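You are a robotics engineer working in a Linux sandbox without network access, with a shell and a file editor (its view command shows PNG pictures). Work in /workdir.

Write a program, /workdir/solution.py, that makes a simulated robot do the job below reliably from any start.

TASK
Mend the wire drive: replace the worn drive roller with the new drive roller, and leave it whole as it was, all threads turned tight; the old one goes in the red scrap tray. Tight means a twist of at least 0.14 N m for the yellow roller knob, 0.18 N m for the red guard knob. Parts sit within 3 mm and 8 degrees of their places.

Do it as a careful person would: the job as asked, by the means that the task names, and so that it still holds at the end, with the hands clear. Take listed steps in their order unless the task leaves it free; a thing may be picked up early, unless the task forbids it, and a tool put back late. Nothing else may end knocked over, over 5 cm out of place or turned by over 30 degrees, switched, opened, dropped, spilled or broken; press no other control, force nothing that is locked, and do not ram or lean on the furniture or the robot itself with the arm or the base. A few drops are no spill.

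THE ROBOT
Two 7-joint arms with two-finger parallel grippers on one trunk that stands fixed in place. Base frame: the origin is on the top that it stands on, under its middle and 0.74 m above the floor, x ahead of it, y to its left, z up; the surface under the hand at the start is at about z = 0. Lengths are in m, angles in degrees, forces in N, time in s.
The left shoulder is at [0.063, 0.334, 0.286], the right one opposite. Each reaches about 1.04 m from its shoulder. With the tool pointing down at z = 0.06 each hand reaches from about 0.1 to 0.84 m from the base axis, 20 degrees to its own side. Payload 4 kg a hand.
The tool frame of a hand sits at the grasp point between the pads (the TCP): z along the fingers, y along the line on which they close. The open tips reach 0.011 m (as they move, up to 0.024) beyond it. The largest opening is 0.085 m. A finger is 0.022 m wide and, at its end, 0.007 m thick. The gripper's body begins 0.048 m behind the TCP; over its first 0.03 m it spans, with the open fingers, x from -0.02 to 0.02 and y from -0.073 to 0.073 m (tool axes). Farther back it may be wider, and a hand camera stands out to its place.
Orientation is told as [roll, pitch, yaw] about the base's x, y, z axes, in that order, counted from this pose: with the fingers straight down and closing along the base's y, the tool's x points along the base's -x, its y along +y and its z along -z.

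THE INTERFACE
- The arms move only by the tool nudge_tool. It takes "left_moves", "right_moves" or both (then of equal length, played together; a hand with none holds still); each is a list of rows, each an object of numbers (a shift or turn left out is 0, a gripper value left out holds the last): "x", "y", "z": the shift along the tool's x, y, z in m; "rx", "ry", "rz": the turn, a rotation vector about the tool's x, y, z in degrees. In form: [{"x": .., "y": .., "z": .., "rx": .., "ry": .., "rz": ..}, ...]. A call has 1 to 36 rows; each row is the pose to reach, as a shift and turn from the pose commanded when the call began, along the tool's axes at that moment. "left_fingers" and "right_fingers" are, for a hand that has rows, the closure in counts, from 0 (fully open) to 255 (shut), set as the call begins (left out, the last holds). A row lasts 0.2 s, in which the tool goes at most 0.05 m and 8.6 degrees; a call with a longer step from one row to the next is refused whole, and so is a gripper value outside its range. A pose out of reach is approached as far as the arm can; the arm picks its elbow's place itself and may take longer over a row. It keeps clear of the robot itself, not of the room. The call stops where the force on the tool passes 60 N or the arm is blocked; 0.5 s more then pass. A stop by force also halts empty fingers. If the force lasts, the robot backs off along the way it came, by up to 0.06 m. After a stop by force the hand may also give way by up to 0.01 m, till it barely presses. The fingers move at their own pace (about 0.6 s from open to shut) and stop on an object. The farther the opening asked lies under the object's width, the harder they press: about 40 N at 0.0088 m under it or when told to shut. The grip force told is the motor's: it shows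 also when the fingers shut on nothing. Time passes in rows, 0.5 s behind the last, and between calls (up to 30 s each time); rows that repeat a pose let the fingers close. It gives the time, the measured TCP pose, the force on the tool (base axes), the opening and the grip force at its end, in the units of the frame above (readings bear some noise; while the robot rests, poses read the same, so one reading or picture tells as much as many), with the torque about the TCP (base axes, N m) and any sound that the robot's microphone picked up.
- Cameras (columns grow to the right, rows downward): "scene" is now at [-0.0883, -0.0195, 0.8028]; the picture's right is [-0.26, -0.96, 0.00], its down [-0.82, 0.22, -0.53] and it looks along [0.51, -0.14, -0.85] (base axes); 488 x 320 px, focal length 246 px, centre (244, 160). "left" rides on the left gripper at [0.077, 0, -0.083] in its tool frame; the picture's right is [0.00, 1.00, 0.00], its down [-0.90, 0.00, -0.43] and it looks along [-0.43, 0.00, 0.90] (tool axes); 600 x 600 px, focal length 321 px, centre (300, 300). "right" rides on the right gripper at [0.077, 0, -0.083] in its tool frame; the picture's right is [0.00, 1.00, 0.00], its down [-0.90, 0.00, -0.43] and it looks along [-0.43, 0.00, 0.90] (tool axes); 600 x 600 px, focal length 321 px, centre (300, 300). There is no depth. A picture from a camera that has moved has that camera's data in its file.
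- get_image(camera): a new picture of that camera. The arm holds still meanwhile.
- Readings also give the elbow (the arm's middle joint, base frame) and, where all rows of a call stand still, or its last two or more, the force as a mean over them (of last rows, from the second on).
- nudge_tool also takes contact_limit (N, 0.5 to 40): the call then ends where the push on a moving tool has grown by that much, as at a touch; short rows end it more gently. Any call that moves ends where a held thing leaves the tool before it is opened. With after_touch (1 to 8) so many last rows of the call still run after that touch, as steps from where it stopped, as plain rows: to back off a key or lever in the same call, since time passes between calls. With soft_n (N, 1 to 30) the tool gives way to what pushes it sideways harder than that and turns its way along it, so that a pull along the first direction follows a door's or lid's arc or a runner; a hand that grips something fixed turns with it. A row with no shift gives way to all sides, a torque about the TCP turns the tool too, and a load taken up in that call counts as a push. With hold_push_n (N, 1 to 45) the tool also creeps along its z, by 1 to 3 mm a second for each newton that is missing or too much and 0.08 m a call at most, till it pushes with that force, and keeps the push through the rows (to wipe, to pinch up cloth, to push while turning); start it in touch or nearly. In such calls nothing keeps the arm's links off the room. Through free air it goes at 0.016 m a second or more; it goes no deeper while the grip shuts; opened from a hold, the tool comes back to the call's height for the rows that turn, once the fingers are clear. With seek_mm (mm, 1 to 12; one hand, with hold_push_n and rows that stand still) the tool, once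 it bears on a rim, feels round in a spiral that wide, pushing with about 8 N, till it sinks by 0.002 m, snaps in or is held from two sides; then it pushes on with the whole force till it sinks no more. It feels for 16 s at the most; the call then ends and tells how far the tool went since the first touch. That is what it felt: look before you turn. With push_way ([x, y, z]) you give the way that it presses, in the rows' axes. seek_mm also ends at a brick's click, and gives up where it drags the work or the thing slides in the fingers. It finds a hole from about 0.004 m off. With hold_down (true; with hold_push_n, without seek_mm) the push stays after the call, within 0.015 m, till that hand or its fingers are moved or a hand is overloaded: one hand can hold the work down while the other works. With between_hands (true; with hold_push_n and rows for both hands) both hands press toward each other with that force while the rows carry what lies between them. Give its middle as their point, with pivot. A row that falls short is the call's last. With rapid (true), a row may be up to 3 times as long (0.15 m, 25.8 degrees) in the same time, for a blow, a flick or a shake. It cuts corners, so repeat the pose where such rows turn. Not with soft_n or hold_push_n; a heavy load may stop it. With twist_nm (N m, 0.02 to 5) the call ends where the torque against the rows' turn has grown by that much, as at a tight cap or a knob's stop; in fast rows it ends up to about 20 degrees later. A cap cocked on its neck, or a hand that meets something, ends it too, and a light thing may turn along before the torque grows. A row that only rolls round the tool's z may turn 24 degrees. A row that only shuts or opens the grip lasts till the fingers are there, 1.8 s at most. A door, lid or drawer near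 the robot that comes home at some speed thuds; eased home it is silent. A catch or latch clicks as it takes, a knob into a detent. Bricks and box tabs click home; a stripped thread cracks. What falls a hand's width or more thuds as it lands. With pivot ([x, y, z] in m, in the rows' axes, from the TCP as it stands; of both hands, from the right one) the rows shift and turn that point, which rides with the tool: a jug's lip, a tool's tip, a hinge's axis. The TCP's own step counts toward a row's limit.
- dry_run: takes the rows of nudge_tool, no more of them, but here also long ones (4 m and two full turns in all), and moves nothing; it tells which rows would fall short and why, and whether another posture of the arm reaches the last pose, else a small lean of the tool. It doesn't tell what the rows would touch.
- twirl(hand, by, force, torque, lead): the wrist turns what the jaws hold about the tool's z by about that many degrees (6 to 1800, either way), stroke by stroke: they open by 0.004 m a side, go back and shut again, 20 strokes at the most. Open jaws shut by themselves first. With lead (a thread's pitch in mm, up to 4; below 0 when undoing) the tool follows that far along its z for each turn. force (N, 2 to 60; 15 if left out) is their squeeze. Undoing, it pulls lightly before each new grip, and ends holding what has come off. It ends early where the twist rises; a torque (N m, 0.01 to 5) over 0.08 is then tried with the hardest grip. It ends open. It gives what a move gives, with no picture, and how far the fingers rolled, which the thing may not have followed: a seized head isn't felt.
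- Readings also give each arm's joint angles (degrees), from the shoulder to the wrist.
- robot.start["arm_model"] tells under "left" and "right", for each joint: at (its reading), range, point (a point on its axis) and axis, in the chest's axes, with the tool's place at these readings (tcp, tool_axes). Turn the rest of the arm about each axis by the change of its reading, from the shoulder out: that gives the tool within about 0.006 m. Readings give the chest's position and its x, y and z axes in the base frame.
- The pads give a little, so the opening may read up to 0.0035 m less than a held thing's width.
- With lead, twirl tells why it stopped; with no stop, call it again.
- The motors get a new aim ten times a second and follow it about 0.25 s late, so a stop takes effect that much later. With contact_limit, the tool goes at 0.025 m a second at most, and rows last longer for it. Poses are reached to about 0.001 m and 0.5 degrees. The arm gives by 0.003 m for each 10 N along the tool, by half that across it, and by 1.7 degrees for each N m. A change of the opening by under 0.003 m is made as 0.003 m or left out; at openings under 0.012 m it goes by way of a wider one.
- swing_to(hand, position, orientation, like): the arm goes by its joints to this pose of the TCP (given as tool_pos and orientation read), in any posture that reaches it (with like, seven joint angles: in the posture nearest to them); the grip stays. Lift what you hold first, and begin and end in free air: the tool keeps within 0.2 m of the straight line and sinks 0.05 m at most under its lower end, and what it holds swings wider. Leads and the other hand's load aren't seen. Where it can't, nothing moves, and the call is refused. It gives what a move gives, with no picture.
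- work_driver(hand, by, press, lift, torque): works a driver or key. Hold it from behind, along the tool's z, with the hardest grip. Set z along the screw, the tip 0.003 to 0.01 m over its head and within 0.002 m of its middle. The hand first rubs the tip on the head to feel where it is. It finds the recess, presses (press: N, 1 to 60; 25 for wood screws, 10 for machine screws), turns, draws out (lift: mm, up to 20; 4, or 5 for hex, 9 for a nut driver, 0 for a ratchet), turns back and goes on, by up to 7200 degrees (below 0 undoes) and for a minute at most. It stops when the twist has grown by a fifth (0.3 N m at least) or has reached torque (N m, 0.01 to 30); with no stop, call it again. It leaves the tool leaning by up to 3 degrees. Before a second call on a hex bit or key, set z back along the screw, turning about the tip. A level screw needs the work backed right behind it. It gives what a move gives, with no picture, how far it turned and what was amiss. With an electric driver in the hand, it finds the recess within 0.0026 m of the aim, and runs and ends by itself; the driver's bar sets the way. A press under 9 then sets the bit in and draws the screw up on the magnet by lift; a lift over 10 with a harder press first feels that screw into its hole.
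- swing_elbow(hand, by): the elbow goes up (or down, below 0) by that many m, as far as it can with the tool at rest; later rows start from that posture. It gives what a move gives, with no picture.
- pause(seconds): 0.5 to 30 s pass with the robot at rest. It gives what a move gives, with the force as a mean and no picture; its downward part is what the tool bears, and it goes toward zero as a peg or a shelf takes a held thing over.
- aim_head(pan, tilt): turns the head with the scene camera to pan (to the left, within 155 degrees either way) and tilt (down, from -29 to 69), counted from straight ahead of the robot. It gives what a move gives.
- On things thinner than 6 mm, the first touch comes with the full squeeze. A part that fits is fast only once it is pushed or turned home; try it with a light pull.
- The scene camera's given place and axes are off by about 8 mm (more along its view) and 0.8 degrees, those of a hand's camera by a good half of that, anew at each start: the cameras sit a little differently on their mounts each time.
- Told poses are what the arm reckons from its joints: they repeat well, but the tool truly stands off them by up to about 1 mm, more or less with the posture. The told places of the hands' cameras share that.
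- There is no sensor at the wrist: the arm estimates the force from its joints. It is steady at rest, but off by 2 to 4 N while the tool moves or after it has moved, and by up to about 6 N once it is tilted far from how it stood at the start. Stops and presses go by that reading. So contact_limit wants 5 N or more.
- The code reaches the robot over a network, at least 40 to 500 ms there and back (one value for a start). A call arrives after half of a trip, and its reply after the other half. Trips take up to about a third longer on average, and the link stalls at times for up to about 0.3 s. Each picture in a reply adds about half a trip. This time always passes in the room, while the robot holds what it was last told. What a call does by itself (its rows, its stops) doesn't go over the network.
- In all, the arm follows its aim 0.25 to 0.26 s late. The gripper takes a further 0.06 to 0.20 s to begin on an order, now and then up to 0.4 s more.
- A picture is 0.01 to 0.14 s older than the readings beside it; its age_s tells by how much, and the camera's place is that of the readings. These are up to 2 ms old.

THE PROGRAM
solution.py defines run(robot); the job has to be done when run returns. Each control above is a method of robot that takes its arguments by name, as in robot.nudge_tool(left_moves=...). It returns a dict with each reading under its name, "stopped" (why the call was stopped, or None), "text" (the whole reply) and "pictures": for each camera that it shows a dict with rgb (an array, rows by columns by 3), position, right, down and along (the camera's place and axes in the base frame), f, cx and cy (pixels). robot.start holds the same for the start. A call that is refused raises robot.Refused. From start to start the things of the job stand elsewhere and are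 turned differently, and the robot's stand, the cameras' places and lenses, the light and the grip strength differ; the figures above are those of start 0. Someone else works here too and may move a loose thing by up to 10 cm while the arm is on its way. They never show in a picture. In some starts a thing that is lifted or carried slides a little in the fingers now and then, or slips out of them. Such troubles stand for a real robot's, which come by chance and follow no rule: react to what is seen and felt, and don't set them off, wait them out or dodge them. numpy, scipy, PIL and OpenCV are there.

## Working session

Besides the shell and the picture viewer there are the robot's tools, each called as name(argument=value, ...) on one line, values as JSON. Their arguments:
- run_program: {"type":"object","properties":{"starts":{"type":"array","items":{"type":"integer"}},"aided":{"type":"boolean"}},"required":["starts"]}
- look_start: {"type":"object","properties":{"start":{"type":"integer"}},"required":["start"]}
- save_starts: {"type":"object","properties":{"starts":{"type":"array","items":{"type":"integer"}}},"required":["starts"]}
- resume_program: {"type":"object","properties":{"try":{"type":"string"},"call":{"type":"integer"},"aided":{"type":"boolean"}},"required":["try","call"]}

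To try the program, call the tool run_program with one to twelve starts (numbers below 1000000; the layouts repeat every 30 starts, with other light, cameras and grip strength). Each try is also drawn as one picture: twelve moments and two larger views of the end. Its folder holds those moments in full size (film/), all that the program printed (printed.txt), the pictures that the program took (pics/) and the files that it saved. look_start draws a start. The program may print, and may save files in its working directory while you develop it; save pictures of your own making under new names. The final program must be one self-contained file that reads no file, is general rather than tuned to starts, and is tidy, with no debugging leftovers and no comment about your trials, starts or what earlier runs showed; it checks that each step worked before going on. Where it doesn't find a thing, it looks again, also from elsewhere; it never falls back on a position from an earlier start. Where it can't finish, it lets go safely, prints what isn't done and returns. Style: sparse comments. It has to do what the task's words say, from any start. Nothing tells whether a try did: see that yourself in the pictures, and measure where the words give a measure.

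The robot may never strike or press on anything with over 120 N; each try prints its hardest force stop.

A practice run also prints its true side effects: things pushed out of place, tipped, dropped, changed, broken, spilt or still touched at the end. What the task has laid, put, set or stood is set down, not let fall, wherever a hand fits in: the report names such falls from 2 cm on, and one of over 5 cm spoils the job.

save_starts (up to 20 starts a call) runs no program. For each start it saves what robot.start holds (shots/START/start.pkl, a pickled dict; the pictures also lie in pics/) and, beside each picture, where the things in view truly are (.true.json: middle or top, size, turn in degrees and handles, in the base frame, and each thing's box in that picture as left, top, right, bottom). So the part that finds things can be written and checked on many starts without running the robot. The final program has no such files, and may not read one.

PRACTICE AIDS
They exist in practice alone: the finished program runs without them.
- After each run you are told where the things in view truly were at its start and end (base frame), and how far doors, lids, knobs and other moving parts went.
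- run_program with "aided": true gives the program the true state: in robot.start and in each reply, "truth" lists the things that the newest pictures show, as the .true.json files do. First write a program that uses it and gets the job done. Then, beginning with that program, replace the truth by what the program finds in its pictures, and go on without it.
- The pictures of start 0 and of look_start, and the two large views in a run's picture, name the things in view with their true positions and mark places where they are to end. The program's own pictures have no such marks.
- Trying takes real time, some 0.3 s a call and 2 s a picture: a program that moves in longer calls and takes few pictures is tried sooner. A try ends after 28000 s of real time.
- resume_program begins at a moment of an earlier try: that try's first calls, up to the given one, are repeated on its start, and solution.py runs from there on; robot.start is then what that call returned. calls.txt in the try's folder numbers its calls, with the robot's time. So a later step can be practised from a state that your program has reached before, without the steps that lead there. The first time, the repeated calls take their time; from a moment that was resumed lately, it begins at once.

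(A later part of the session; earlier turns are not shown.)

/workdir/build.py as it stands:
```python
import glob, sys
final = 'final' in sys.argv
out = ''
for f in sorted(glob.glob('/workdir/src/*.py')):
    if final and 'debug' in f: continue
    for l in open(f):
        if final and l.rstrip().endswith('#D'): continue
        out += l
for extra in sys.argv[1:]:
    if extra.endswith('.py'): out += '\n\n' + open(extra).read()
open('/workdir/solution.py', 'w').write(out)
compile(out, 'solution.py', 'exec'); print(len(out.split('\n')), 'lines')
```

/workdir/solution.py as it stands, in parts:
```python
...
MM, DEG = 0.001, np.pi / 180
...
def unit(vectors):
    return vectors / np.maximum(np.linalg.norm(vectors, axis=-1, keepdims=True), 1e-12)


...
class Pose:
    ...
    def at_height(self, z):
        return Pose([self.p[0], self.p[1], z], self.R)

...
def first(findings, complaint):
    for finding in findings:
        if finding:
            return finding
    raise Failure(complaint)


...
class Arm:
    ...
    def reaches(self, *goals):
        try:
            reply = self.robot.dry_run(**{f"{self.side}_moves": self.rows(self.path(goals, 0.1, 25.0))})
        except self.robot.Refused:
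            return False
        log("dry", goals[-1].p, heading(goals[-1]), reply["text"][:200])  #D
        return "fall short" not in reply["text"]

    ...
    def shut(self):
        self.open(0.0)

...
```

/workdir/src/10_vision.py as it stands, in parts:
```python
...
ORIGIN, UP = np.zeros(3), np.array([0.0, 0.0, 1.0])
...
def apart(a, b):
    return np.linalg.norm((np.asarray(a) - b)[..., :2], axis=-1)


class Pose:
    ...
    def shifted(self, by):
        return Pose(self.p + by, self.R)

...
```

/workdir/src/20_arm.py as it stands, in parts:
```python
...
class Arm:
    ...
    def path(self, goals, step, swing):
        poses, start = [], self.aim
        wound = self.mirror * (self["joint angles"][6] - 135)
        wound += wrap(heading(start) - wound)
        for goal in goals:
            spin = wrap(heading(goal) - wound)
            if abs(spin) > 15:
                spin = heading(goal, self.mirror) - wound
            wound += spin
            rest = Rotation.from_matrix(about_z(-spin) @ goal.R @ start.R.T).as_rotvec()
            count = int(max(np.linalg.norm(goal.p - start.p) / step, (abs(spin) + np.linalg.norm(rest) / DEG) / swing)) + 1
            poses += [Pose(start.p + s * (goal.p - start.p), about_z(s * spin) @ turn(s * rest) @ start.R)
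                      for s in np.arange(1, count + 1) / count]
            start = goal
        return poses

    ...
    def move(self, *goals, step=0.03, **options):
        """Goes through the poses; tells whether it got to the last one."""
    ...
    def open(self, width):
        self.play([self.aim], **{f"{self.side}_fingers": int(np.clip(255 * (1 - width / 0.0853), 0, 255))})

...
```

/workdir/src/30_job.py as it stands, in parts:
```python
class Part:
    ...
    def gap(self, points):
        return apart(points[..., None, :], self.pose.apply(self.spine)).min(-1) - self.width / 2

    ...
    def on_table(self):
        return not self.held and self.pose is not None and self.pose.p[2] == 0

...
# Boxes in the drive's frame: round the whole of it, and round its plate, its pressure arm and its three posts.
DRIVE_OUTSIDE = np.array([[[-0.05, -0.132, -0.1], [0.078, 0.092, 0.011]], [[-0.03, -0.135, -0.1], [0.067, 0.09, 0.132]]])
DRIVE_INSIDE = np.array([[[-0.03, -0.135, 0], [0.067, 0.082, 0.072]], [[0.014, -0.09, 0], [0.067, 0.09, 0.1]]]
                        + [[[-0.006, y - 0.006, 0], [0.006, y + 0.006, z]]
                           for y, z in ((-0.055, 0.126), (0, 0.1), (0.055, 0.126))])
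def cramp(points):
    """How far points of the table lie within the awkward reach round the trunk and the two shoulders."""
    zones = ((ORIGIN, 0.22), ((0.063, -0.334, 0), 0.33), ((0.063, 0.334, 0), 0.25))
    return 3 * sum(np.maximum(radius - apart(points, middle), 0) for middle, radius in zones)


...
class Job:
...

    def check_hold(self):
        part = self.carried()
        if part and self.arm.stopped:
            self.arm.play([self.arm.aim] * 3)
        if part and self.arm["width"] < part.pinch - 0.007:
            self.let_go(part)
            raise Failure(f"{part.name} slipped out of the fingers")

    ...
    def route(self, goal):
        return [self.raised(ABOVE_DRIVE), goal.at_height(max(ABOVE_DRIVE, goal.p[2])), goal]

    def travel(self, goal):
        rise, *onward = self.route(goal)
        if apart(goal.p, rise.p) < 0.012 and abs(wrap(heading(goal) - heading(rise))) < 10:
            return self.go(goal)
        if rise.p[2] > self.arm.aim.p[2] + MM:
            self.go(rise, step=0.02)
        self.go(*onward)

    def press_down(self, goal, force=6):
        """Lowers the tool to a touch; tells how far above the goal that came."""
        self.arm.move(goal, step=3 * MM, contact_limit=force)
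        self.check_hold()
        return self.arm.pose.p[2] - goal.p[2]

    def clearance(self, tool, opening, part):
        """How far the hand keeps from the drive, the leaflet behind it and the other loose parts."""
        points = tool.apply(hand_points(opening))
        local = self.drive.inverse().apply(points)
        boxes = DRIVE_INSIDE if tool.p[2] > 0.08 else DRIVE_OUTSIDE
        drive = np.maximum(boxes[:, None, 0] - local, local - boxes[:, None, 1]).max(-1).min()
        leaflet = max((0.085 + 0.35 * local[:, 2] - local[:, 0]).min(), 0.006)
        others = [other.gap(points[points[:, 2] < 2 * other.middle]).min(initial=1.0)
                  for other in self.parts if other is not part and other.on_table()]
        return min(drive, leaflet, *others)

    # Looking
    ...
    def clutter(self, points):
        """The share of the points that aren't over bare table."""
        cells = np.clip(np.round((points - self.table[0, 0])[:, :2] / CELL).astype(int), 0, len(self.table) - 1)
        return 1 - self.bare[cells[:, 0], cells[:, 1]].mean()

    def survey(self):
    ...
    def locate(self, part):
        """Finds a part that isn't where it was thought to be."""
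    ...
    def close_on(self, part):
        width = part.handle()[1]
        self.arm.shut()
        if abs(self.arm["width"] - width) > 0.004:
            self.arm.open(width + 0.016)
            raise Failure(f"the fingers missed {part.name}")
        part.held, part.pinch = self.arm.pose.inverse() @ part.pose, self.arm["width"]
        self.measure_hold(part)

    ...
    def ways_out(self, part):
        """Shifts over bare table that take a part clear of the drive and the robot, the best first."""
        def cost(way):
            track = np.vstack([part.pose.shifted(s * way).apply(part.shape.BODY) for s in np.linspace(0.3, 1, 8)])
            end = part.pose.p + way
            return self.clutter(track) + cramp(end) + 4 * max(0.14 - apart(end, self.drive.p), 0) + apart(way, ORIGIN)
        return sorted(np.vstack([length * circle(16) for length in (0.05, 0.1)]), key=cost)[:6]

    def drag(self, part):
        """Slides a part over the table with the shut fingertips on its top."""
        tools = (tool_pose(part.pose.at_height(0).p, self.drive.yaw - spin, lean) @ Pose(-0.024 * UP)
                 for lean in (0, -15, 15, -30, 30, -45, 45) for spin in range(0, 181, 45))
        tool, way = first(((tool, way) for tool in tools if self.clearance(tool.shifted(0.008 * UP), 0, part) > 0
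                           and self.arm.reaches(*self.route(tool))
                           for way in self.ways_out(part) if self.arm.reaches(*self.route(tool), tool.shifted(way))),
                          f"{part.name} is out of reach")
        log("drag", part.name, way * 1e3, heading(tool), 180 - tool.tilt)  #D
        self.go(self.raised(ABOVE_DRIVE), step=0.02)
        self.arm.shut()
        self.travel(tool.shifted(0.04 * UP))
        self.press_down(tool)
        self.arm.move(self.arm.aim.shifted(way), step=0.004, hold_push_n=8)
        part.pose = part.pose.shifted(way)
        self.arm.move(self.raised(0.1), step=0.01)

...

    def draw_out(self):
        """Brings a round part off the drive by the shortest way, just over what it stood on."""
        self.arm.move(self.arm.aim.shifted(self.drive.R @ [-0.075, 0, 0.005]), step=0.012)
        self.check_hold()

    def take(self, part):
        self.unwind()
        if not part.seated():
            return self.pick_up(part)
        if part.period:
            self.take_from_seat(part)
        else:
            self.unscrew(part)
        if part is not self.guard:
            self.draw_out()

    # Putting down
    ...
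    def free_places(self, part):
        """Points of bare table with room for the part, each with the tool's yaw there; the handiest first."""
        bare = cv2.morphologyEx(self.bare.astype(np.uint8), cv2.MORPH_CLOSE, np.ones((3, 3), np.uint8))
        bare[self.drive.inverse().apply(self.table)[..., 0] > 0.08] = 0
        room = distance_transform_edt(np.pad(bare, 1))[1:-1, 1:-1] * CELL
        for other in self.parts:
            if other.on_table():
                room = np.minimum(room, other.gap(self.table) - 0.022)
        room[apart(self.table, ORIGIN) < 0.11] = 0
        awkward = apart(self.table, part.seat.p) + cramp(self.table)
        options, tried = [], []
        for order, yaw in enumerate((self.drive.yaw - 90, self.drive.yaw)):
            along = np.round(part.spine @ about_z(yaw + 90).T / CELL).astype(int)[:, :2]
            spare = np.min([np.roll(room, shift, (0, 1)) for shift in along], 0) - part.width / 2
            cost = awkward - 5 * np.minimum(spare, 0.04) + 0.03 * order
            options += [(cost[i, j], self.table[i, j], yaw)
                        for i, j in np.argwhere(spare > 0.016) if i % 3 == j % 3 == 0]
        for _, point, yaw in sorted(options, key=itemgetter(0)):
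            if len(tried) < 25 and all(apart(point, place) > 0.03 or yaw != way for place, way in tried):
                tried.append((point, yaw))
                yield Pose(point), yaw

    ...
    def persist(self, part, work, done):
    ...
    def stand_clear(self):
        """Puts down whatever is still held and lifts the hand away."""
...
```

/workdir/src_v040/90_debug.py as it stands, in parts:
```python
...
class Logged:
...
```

View /workdir/runs/043_start6/pics/651_right.png

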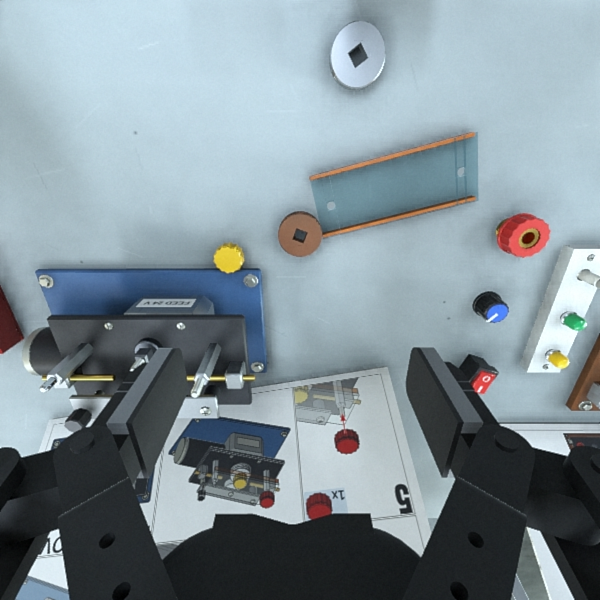

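```bash
cd /workdir && python - <<'EOF'
import re
p='src/30_job.py'; s=open(p).read()
def rep(a,b):
    global s
    assert s.count(a)==1,(s.count(a),a)
    s=s.replace(a,b)
rep('''    def draw_out(self):
        """Brings a round part off the drive by the shortest way, just over what it stood on."""
        self.arm.move(self.arm.aim.shifted(self.drive.R @ [-0.075, 0, 0.005]), step=0.012)
        self.check_hold()

''','')
rep('''        if part is not self.guard:
            self.draw_out()
''','''        if part.seat.p[2] < self.guard.seat.p[2]:  # it leaves the shaft by the drive's open side
            self.arm.move(self.arm.aim.shifted(self.drive.R @ [-0.07, 0.03, 0.005]), step=0.012)
            self.check_hold()
''')
rep('''    def check_hold(self):''','''    def room(self, points, part):
        """How far each point keeps from the other parts that lie on the table."""
        gaps = [other.gap(points) for other in self.parts if other is not part and other.on_table()]
        return np.min([np.ones(points.shape[:-1]), *gaps], 0)

    def check_hold(self):''')
rep('''        others = [other.gap(points[points[:, 2] < 2 * other.middle]).min(initial=1.0)
                  for other in self.parts if other is not part and other.on_table()]
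        return min(drive, leaflet, *others)
''','''        return min(drive, leaflet, self.room(points[points[:, 2] < 0.017], part).min(initial=1.0))
''')
rep('''        for other in self.parts:
            if other.on_table():
                room = np.minimum(room, other.gap(self.table) - 0.022)
''','''        room = np.minimum(room, self.room(self.table, part) - 0.022)
''')
rep('''            end = part.pose.p + way
            return self.clutter(track) + cramp(end) + 4 * max(0.14 - apart(end, self.drive.p), 0) + apart(way, ORIGIN)
''','''            end, crowded = part.pose.p + way, np.mean(self.room(track, part) < 0.025)
            return (self.clutter(track) + crowded + cramp(end) + 4 * max(0.14 - apart(end, self.drive.p), 0)
                    + apart(way, ORIGIN))
''')
rep('''if self.clearance(tool.shifted(0.008 * UP), 0, part) > 0''','''if self.clearance(tool.shifted(0.018 * UP), 0, part) > 0''')
rep('''        self.arm.move(self.arm.aim.shifted(way), step=0.004, hold_push_n=8)
''','''        self.arm.move(self.arm.aim.shifted(way), step=0.004, hold_push_n=8, push_way=(-self.arm.aim.R[2]).tolist())
''')
open(p,'w').write(s)
EOF
cat x_drag.py
```

```text
_log = log
def log(*items):
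    if items[0] in ("FAILURE", "located"):
        items = (items[0].lower() + ":",) + items[1:]
    _log(*items)

def run(robot):
    robot = Logged(robot); job = Job(robot); job.survey()
    red, yellow, guard, worn, new = job.parts
    def truth(name):
        t = [t for t in robot.get_image(camera="right").get("truth", []) if name in t["name"]]
        return t and (np.array(t[0]["centre"]) * 1e3, t[0]["tilt"])
    job.persist(red, job.park, Part.on_table)
    job.persist(guard, job.park, Part.on_table)
    try:
        job.persist(new, lambda p: job.set_down(p, [p.grip(Pose(job.drive.apply([-0.045, 0.2, 0])), -90)], 0), Part.on_table)
        new.seen_at(new.pose)
    except Failure as f:
        log("T fail", f)
    for target in (job.drive.apply([-0.082, 0, 0]), np.array([0.16, -0.21, 0])):
        try:
            job.take(guard); job.set_down(guard, [guard.grip(Pose(job.drive.apply([-0.14, 0, 0])), -90)], 0.0); job.see_on_table(guard, 0.03)
            job.drag(guard, target - guard.pose.p)
            job.locate(guard)
            log("T placed", guard.pose.p, guard.pose.yaw)
            job.persist(guard, job.park, lambda p: False)
            log("T recovered", guard.pose.p)
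        except Failure as f:
            log("T fail", f)
    rng = np.random.default_rng(int(job.drive.p[0] * 1e4))
    for k in range(8):
        try:
            job.take(red)
            job.travel(tool_pose(job.drive.apply([-0.05, 0.13, 0.168]), -90, rng.normal() * 5))
            way = rng.normal(size=3) * [1, 1, 0]; way = unit(way) * 0.02
            job.go(job.arm.aim.shifted(-2 * way))
            job.arm.play([job.arm.aim.shifted(way * i) for i in (1, 2, 3, 4)], right_fingers=160)
            red.pose, red.held = job.arm.pose @ red.held, None
            log("T drop")
            for _ in range(3):
                try:
                    job.recover(red, Part.on_table); break
                except Failure as f:
                    log("T retry", f)
            else: break
            log("T rest", red.pose.p * 1e3, truth("red guard"))
        except Failure as f:
            log("T fail", f); break
    job.stand_clear()
```

```bash
cd /workdir && python - <<'EOF'
p='src/30_job.py'; s=open(p).read()
s=s.replace("for lean in (0, -15, 15, -30, 30, -45, 45) for spin","for lean in DRAG_LEANS for spin")
open('/tmp/job_test.py','w').write(s)
EOF
cat > x_drag2.py <<'EOF'
_log = log
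def log(*items):
    if items[0] in ("FAILURE", "located"):
        items = (items[0].lower() + ":",) + items[1:]
    _log(*items)
_tool_pose = tool_pose
forced = [None]
def tool_pose(point, yaw, lean=0.0):
    return _tool_pose(point, yaw, forced[0] if forced[0] is not None and point[2] == 0 else lean)

def run(robot):
    robot = Logged(robot); job = Job(robot); job.survey()
    red, yellow, guard, worn, new = job.parts
    job.persist(red, job.take_off, Part.on_table)
    out = []
    for part, lean in ((red, 15), (red, 30), (red, -30), (red, 45), (new, 30), (new, 45)):
        try:
            before = part.pose.p; forced[0] = lean
            job.drag(part); forced[0] = None
            want = part.pose.p - before
            job.locate(part)
            out.append(f"{part.name[4:7]}{lean}:{np.round(want[:2]*1e3)}->{np.round((part.pose.p-before)[:2]*1e3)}z{part.pose.p[2]*1e3:.0f}")
        except Failure as f:
            forced[0] = None; out.append(str(f))
    print(*out, sep="\n")
    job.stand_clear()
EOF
python build.py x_drag2.py
```

```text
1393 lines
```

run_program(starts=[19,6])

```text
start 19: the program ran to its end; ended at 535 s after 166 calls; force stops 0; side effects: none; picture: runs/044_start19/film.png
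truly, at the start (base frame, m): new drive roller middle [0.259, -0.029, 0.006], turned 173.0 degrees; clear roller guard middle [0.275, -0.165, 0.108], turned -90.0 degrees; yellow roller knob middle [0.275, -0.165, 0.097], turned -90.0 degrees; red guard knob middle [0.275, -0.11, 0.122], turned -90.0 degrees; worn drive roller middle [0.275, -0.165, 0.082], turned -90.0 degrees; red scrap tray top [0.25, -0.39, 0.004], turned -90.0 degrees; drive leaflet middle [0.502, -0.221, 0.133], turned -97.0 degrees; red scrap tray middle [0.25, -0.39, 0.015], turned -90.0 degrees; mains rocker middle [0.345, 0.155, 0.017], turned -110.0 degrees
truly, at the end (base frame, m): new drive roller middle [0.281, 0.096, 0.006], turned 173.0 degrees; clear roller guard middle [0.275, -0.165, 0.108], turned -90.0 degrees; yellow roller knob middle [0.275, -0.165, 0.097], turned -90.0 degrees; red guard knob middle [0.324, 0.062, 0.009], turned -1.0 degrees; worn drive roller middle [0.275, -0.165, 0.082], turned -90.0 degrees; red scrap tray top [0.25, -0.39, 0.004], turned -90.0 degrees; mains rocker middle [0.345, 0.155, 0.017], turned -110.0 degrees; blue pointer knob middle [0.267, 0.155, 0.011], turned -130.0 degrees; red cable socket middle [0.19, 0.155, 0.017], turned -90.0 degrees; green lamp lens middle [0.275, 0.23, 0.019], turned -90.0 degrees; panel fuse middle [0.23, 0.23, 0.023], turned 180.0 degrees; yellow lamp lens middle [0.32, 0.23, 0.019], turned -90.0 degrees; panel leaflet middle [0.529, 0.415, 0.133], turned -90.0 degrees; drive leaflet middle [0.502, -0.221, 0.133], turned -97.0 degrees
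red15:[49. 10.]->[-4. -2.]z0
red30:[49. 10.]->[-8. -2.]z0
red-30:[49. 10.]->[48. 10.]z0
red45:[49. 10.]->[-10.  -3.]z0
new30:[-20.  98.]->[-19.  97.]z0
new45:[42. 28.]->[41. 27.]z0

start 6: the program ran to its end; ended at 417 s after 137 calls; force stops 0; side effects: none; picture: runs/044_start6/film.png
truly, at the start (base frame, m): new drive roller middle [0.111, 0.005, 0.006], turned -56.0 degrees; clear roller guard middle [0.325, -0.165, 0.108], turned -90.0 degrees; yellow roller knob middle [0.325, -0.165, 0.097], turned -90.0 degrees; red guard knob middle [0.325, -0.11, 0.122], turned -90.0 degrees; worn drive roller middle [0.325, -0.165, 0.082], turned -90.0 degrees; red scrap tray top [0.3, -0.39, 0.004], turned -90.0 degrees; drive leaflet middle [0.53, -0.126, 0.133], turned -79.0 degrees; red scrap tray middle [0.3, -0.39, 0.015], turned -90.0 degrees; mains rocker middle [0.395, 0.155, 0.017], turned -110.0 degrees; blue pointer knob middle [0.317, 0.155, 0.011], turned -130.0 degrees
truly, at the end (base frame, m): new drive roller middle [0.208, -0.014, 0.006], turned -57.0 degrees; clear roller guard middle [0.325, -0.165, 0.108], turned -90.0 degrees; yellow roller knob middle [0.325, -0.165, 0.097], turned -90.0 degrees; red guard knob middle [0.365, -0.011, 0.009], turned -4.0 degrees; worn drive roller middle [0.325, -0.165, 0.082], turned -90.0 degrees; red scrap tray top [0.3, -0.39, 0.004], turned -90.0 degrees; red cable socket middle [0.24, 0.155, 0.017], turned -90.0 degrees; blue pointer knob middle [0.317, 0.155, 0.011], turned -130.0 degrees; mains rocker middle [0.395, 0.155, 0.017], turned -110.0 degrees; panel fuse middle [0.28, 0.23, 0.023], turned 180.0 degrees; green lamp lens middle [0.325, 0.23, 0.019], turned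 -90.0 degrees; panel leaflet middle [0.579, 0.415, 0.133], turned -90.0 degrees; yellow lamp lens middle [0.37, 0.23, 0.019], turned -90.0 degrees; drive leaflet middle [0.547, -0.12, 0.133], turned -82.0 degrees
the red knob is out of reach
red30:[49. 10.]->[49.  9.]z0
red-30:[10. 49.]->[ 4. -6.]z0
the arm didn't get there (stopped in row 10 (right hand): the arm was blocked; the commanded pose is now the measured one)
new30:[ 98. -20.]->[ 96. -20.]z0
the new roller is out of reach
```

```bash
cd /workdir && python - <<'EOF'
p='src/30_job.py'; s=open(p).read()
a=s.index('    def drag(self, part):'); b=s.index('        log("drag"')
s=s[:a]+'''    def drag(self, part):
        """Slides a part over the table with the lowest edge of the shut fingertips on its top."""
        middle = part.pose.at_height(0).p
        tools = (tool_pose(middle, self.drive.yaw - spin, lean) @ Pose([0.009 * np.sign(lean), 0, -0.024])
                 for lean in (0, -15, 15, -30, 30, -45, 45) for spin in range(0, 181, 45))
        fitting = (tool for tool in tools if self.clearance(tool.shifted(0.018 * UP), 0, part) > 0
                   and self.arm.reaches(*self.route(tool)))
        tool, way = first(((tool, way) for tool in fitting for way in self.ways_out(part)
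                           if self.arm.reaches(*self.route(tool), tool.shifted(way))), f"{part.name} is out of reach")
'''+s[b:]
open(p,'w').write(s)
h=open('x_drag2.py').read()
h=h.replace('''_tool_pose = tool_pose
forced = [None]
def tool_pose(point, yaw, lean=0.0):
    return _tool_pose(point, yaw, forced[0] if forced[0] is not None and point[2] == 0 else lean)
''','forced = [None]\n').replace("((red, 15), (red, 30), (red, -30), (red, 45), (new, 30), (new, 45))","((red, 15), (red, 30), (red, -30), (red, 0), (red, 30), (new, 30))")
open('x_drag2.py','w').write(h)
EOF
python build.py x_drag2.py && sed -i 's/for lean in (0, -15, 15, -30, 30, -45, 45) for spin/for lean in forced for spin/' solution.py && grep -c "in forced" solution.py
```

```text
1391 lines
1
```

run_program(starts=[19])

```text
start 19: the program ran to its end; ended at 467 s after 143 calls; force stops 0; side effects: none; picture: runs/045_start19/film.png
truly, at the start (base frame, m): new drive roller middle [0.259, -0.029, 0.006], turned 173.0 degrees; clear roller guard middle [0.275, -0.165, 0.108], turned -90.0 degrees; yellow roller knob middle [0.275, -0.165, 0.097], turned -90.0 degrees; red guard knob middle [0.275, -0.11, 0.122], turned -90.0 degrees; worn drive roller middle [0.275, -0.165, 0.082], turned -90.0 degrees; red scrap tray top [0.25, -0.39, 0.004], turned -90.0 degrees; drive leaflet middle [0.502, -0.221, 0.133], turned -97.0 degrees; red scrap tray middle [0.25, -0.39, 0.015], turned -90.0 degrees; mains rocker middle [0.345, 0.155, 0.017], turned -110.0 degrees
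truly, at the end (base frame, m): new drive roller middle [0.259, -0.029, 0.006], turned 173.0 degrees; clear roller guard middle [0.275, -0.165, 0.108], turned -90.0 degrees; yellow roller knob middle [0.275, -0.165, 0.097], turned -90.0 degrees; red guard knob middle [0.436, 0.094, 0.009], turned -6.0 degrees; worn drive roller middle [0.275, -0.165, 0.082], turned -90.0 degrees; red scrap tray top [0.25, -0.39, 0.004], turned -90.0 degrees; mains rocker middle [0.345, 0.155, 0.017], turned -110.0 degrees; yellow lamp lens middle [0.32, 0.23, 0.019], turned -90.0 degrees; blue pointer knob middle [0.267, 0.155, 0.011], turned -130.0 degrees; green lamp lens middle [0.275, 0.23, 0.019], turned -90.0 degrees; panel fuse middle [0.23, 0.23, 0.023], turned 180.0 degrees; panel leaflet middle [0.529, 0.415, 0.133], turned -90.0 degrees; red cable socket middle [0.19, 0.155, 0.017], turned -90.0 degrees; drive leaflet middle [0.502, -0.221, 0.133], turned -97.0 degrees
red15:[49. 10.]->[50. 10.]z0
red30:[49. 10.]->[-9. -0.]z0
red-30:[49. 10.]->[48. 12.]z0
red0:[49. 10.]->[50.  9.]z0
red30:[28. 42.]->[-3.  4.]z0
the new roller is out of reach
```

```bash
cd /workdir && grep -v " dry " runs/045_start19/log.txt | awk '/drag/{n++} n==2' | head -12 | cut -c1-330
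```

```text
  335.8 drag the red knob [49.04  9.75  0.  ] 0.073 30.000
  338.6     r [0.3244, 0.067, 0.2102] [0.2, 0.2, 0.0] F [0.4, 1.5, -1.4] Tz 0.19 w 0.085 J (37 31 -31 88 16 65 110) 
  340.3     r [0.3244, 0.0669, 0.2101] [0.2, 0.2, 0.0] F [0.4, 1.6, -1.5] Tz 0.19 w 0.0 J (37 31 -31 88 16 65 110) 
  342.9     r [0.3541, 0.0675, 0.065] [-0.1, 30.0, 0.1] F [0.7, 3.4, -0.3] Tz 0.31 w 0.0 J (26 61 -32 70 6 75 129) 
  345.7     r [0.3536, 0.0673, 0.0431] [-0.1, 29.9, 0.1] F [0.7, 3.5, -1.3] Tz 0.38 w 0.0 J (26 62 -32 71 7 73 129) stopped in row 11 (right hand): the force on the tool changed by as much as was asked; the commanded pose now lies on the row's line, as far along as the tool got
  349.3     r [0.3999, 0.078, 0.0262] [-0.1, 30.4, 0.4] F [-3.9, -0.7, 6.4] Tz 0.04 w 0.0 J (27 69 -31 58 8 80 132) 
  351.8     r [0.4022, 0.0769, 0.0971] [0.0, 29.9, 0.1] F [0.7, 4.1, -2.3] Tz 0.3 w 0.0 J (27 63 -32 56 7 86 130) 
  355.1     r [0.4019, 0.0771, 0.2096] [-0.1, 29.9, 0.1] F [0.1, 3.5, -0.5] Tz 0.41 w 0.0 J (28 57 -34 48 5 100 127) 
  356.7     r [0.402, 0.077, 0.2092] [-0.1, 29.9, 0.1] F [0.0, 3.4, -0.5] Tz 0.41 w 0.085 J (28 57 -34 48 5 100 127) 
  361.4     r [0.3469, 0.0771, 0.2097] [0.2, 8.7, -126.8] F [0.2, 0.5, -0.5] Tz 0.14 w 0.085 J (57 25 2 94 -1 52 -1) 
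  364.1     r [0.3241, 0.0774, 0.2099] [0.1, 0.0, -179.8] F [1.5, 0.9, -0.3] Tz 0.03 w 0.085 J (66 29 14 87 -7 65 -50) 
  364.1   pic 21 ()
```

```bash
cd /workdir && python - <<'EOF'
p='src/30_job.py'; s=open(p).read()
def rep(a,b):
    global s
    assert s.count(a)==1,(s.count(a),a)
    s=s.replace(a,b)
rep("Pose([0.009 * np.sign(lean), 0, -0.024])","Pose([0.011 * np.sign(lean), 0, -0.024])")
rep('''        self.arm.shut()
        self.travel(tool.shifted(0.04 * UP))
        self.press_down(tool)
''','''        self.arm.shut()
        tool = tool.shifted(-0.005 * unit(way))  # behind its middle, so that it doesn't tip
        self.travel(tool.shifted(0.04 * UP))
        self.press_down(tool)
''')
open(p,'w').write(s)
h=open('x_drag2.py').read()
h=h.replace("((red, 15), (red, 30), (red, -30), (red, 0), (red, 30), (new, 30))","((red, 30), (red, -30), (red, 30), (red, 0), (red, 15))")
open('x_drag2.py','w').write(h)
EOF
python build.py x_drag2.py && sed -i 's/for lean in (0, -15, 15, -30, 30, -45, 45) for spin/for lean in forced for spin/' solution.py && grep -c "in forced" solution.py
```

```text
1392 lines
1
```

run_program(starts=[19])

```text
start 19: the program ran to its end; ended at 491 s after 145 calls; force stops 0; side effects: none; picture: runs/046_start19/film.png
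truly, at the start (base frame, m): new drive roller middle [0.259, -0.029, 0.006], turned 173.0 degrees; clear roller guard middle [0.275, -0.165, 0.108], turned -90.0 degrees; yellow roller knob middle [0.275, -0.165, 0.097], turned -90.0 degrees; red guard knob middle [0.275, -0.11, 0.122], turned -90.0 degrees; worn drive roller middle [0.275, -0.165, 0.082], turned -90.0 degrees; red scrap tray top [0.25, -0.39, 0.004], turned -90.0 degrees; drive leaflet middle [0.502, -0.221, 0.133], turned -97.0 degrees; red scrap tray middle [0.25, -0.39, 0.015], turned -90.0 degrees; mains rocker middle [0.345, 0.155, 0.017], turned -110.0 degrees
truly, at the end (base frame, m): new drive roller middle [0.259, -0.029, 0.006], turned 173.0 degrees; clear roller guard middle [0.275, -0.165, 0.108], turned -90.0 degrees; yellow roller knob middle [0.275, -0.165, 0.097], turned -90.0 degrees; red guard knob middle [0.464, 0.185, 0.009], turned -2.0 degrees; worn drive roller middle [0.275, -0.165, 0.082], turned -90.0 degrees; red scrap tray top [0.25, -0.39, 0.004], turned -90.0 degrees; yellow lamp lens middle [0.32, 0.23, 0.019], turned -90.0 degrees; mains rocker middle [0.345, 0.155, 0.017], turned -110.0 degrees; green lamp lens middle [0.275, 0.23, 0.019], turned -90.0 degrees; blue pointer knob middle [0.267, 0.155, 0.011], turned -130.0 degrees; panel fuse middle [0.23, 0.23, 0.023], turned 180.0 degrees; red cable socket middle [0.19, 0.155, 0.017], turned -90.0 degrees; panel leaflet middle [0.536, 0.423, 0.133], turned -88.0 degrees
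red30:[49. 10.]->[48.  9.]z0
red-30:[49. 10.]->[48.  9.]z0
red30:[49. 10.]->[50. 10.]z0
red0:[10. 49.]->[10. 48.]z-2
red15:[10. 49.]->[10. 49.]z0
```

```bash
cd /workdir && grep -n "behind its middle" src/30_job.py && python build.py final && awk 'length>120{print FILENAME": "FNR": "length}' solution.py; python -m pyflakes solution.py 2>&1 | head; python -m pycodestyle --max-line-length=120 solution.py 2>&1 | head; grep -n "log(\|#D\|note_" solution.py
```

```text
399:        tool = tool.shifted(-0.005 * unit(way))  # behind its middle, so that it doesn't tip
1300 lines
solution.py: 560: 123
solution.py: 680: 121
python3.13: No module named pyflakes
python3.13: No module named pycodestyle
369:        grey = np.log(colours.mean(-1) + 10)
```

```bash
cd /workdir && python - <<'EOF'
def edit(p, pairs):
    s=open(p).read()
    for a,b in pairs:
        assert s.count(a)==1,(s.count(a),a)
        s=s.replace(a,b)
    open(p,'w').write(s)
edit('src/20_arm.py',[('''            count = int(max(np.linalg.norm(goal.p - start.p) / step, (abs(spin) + np.linalg.norm(rest) / DEG) / swing)) + 1
''','''            angle = abs(spin) + np.linalg.norm(rest) / DEG
            count = int(max(np.linalg.norm(goal.p - start.p) / step, angle / swing)) + 1
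''')])
edit('src/30_job.py',[('''DRIVE_OUTSIDE = np.array([[[-0.05, -0.132, -0.1], [0.078, 0.092, 0.011]], [[-0.03, -0.135, -0.1], [0.067, 0.09, 0.132]]])
''','''DRIVE_OUTSIDE = np.array([[[-0.05, -0.132, -0.1], [0.078, 0.092, 0.011]],
                          [[-0.03, -0.135, -0.1], [0.067, 0.09, 0.132]]])
''')])
EOF
python build.py final && python - <<'EOF'
import ast,re,collections
src=open('/workdir/solution.py').read(); t=ast.parse(src)
defs=set()
for n in ast.walk(t):
    if isinstance(n,(ast.FunctionDef,ast.ClassDef)): defs.add(n.name)
    elif isinstance(n,ast.alias): defs.add(n.asname or n.name)
    elif isinstance(n,ast.Name) and isinstance(n.ctx,ast.Store): defs.add(n.id)
    elif isinstance(n,ast.Attribute) and isinstance(n.ctx,ast.Store): defs.add(n.attr)
c=collections.Counter(re.findall(r'\w+',src))
print([d for d in defs if c[d]<2], max(map(len,src.split('\n'))))
for f in ast.walk(t):
    if isinstance(f,ast.FunctionDef):
        st={n.id for n in ast.walk(f) if isinstance(n,ast.Name) and isinstance(n.ctx,ast.Store)}|{a.arg for a in f.args.args}
        ld={n.id for n in ast.walk(f) if isinstance(n,ast.Name) and isinstance(n.ctx,ast.Load)}
        u=st-ld-{'_','self'}
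        if u: print(f.name,u)
EOF
python build.py && cp -r src src_v047
```

```text
1302 lines
['run', '__getitem__', '__matmul__'] 119
on_back {'pose', 'views'}
on_edge {'point', 'views'}
on_edge {'views'}
on_back {'views'}
1369 lines
```

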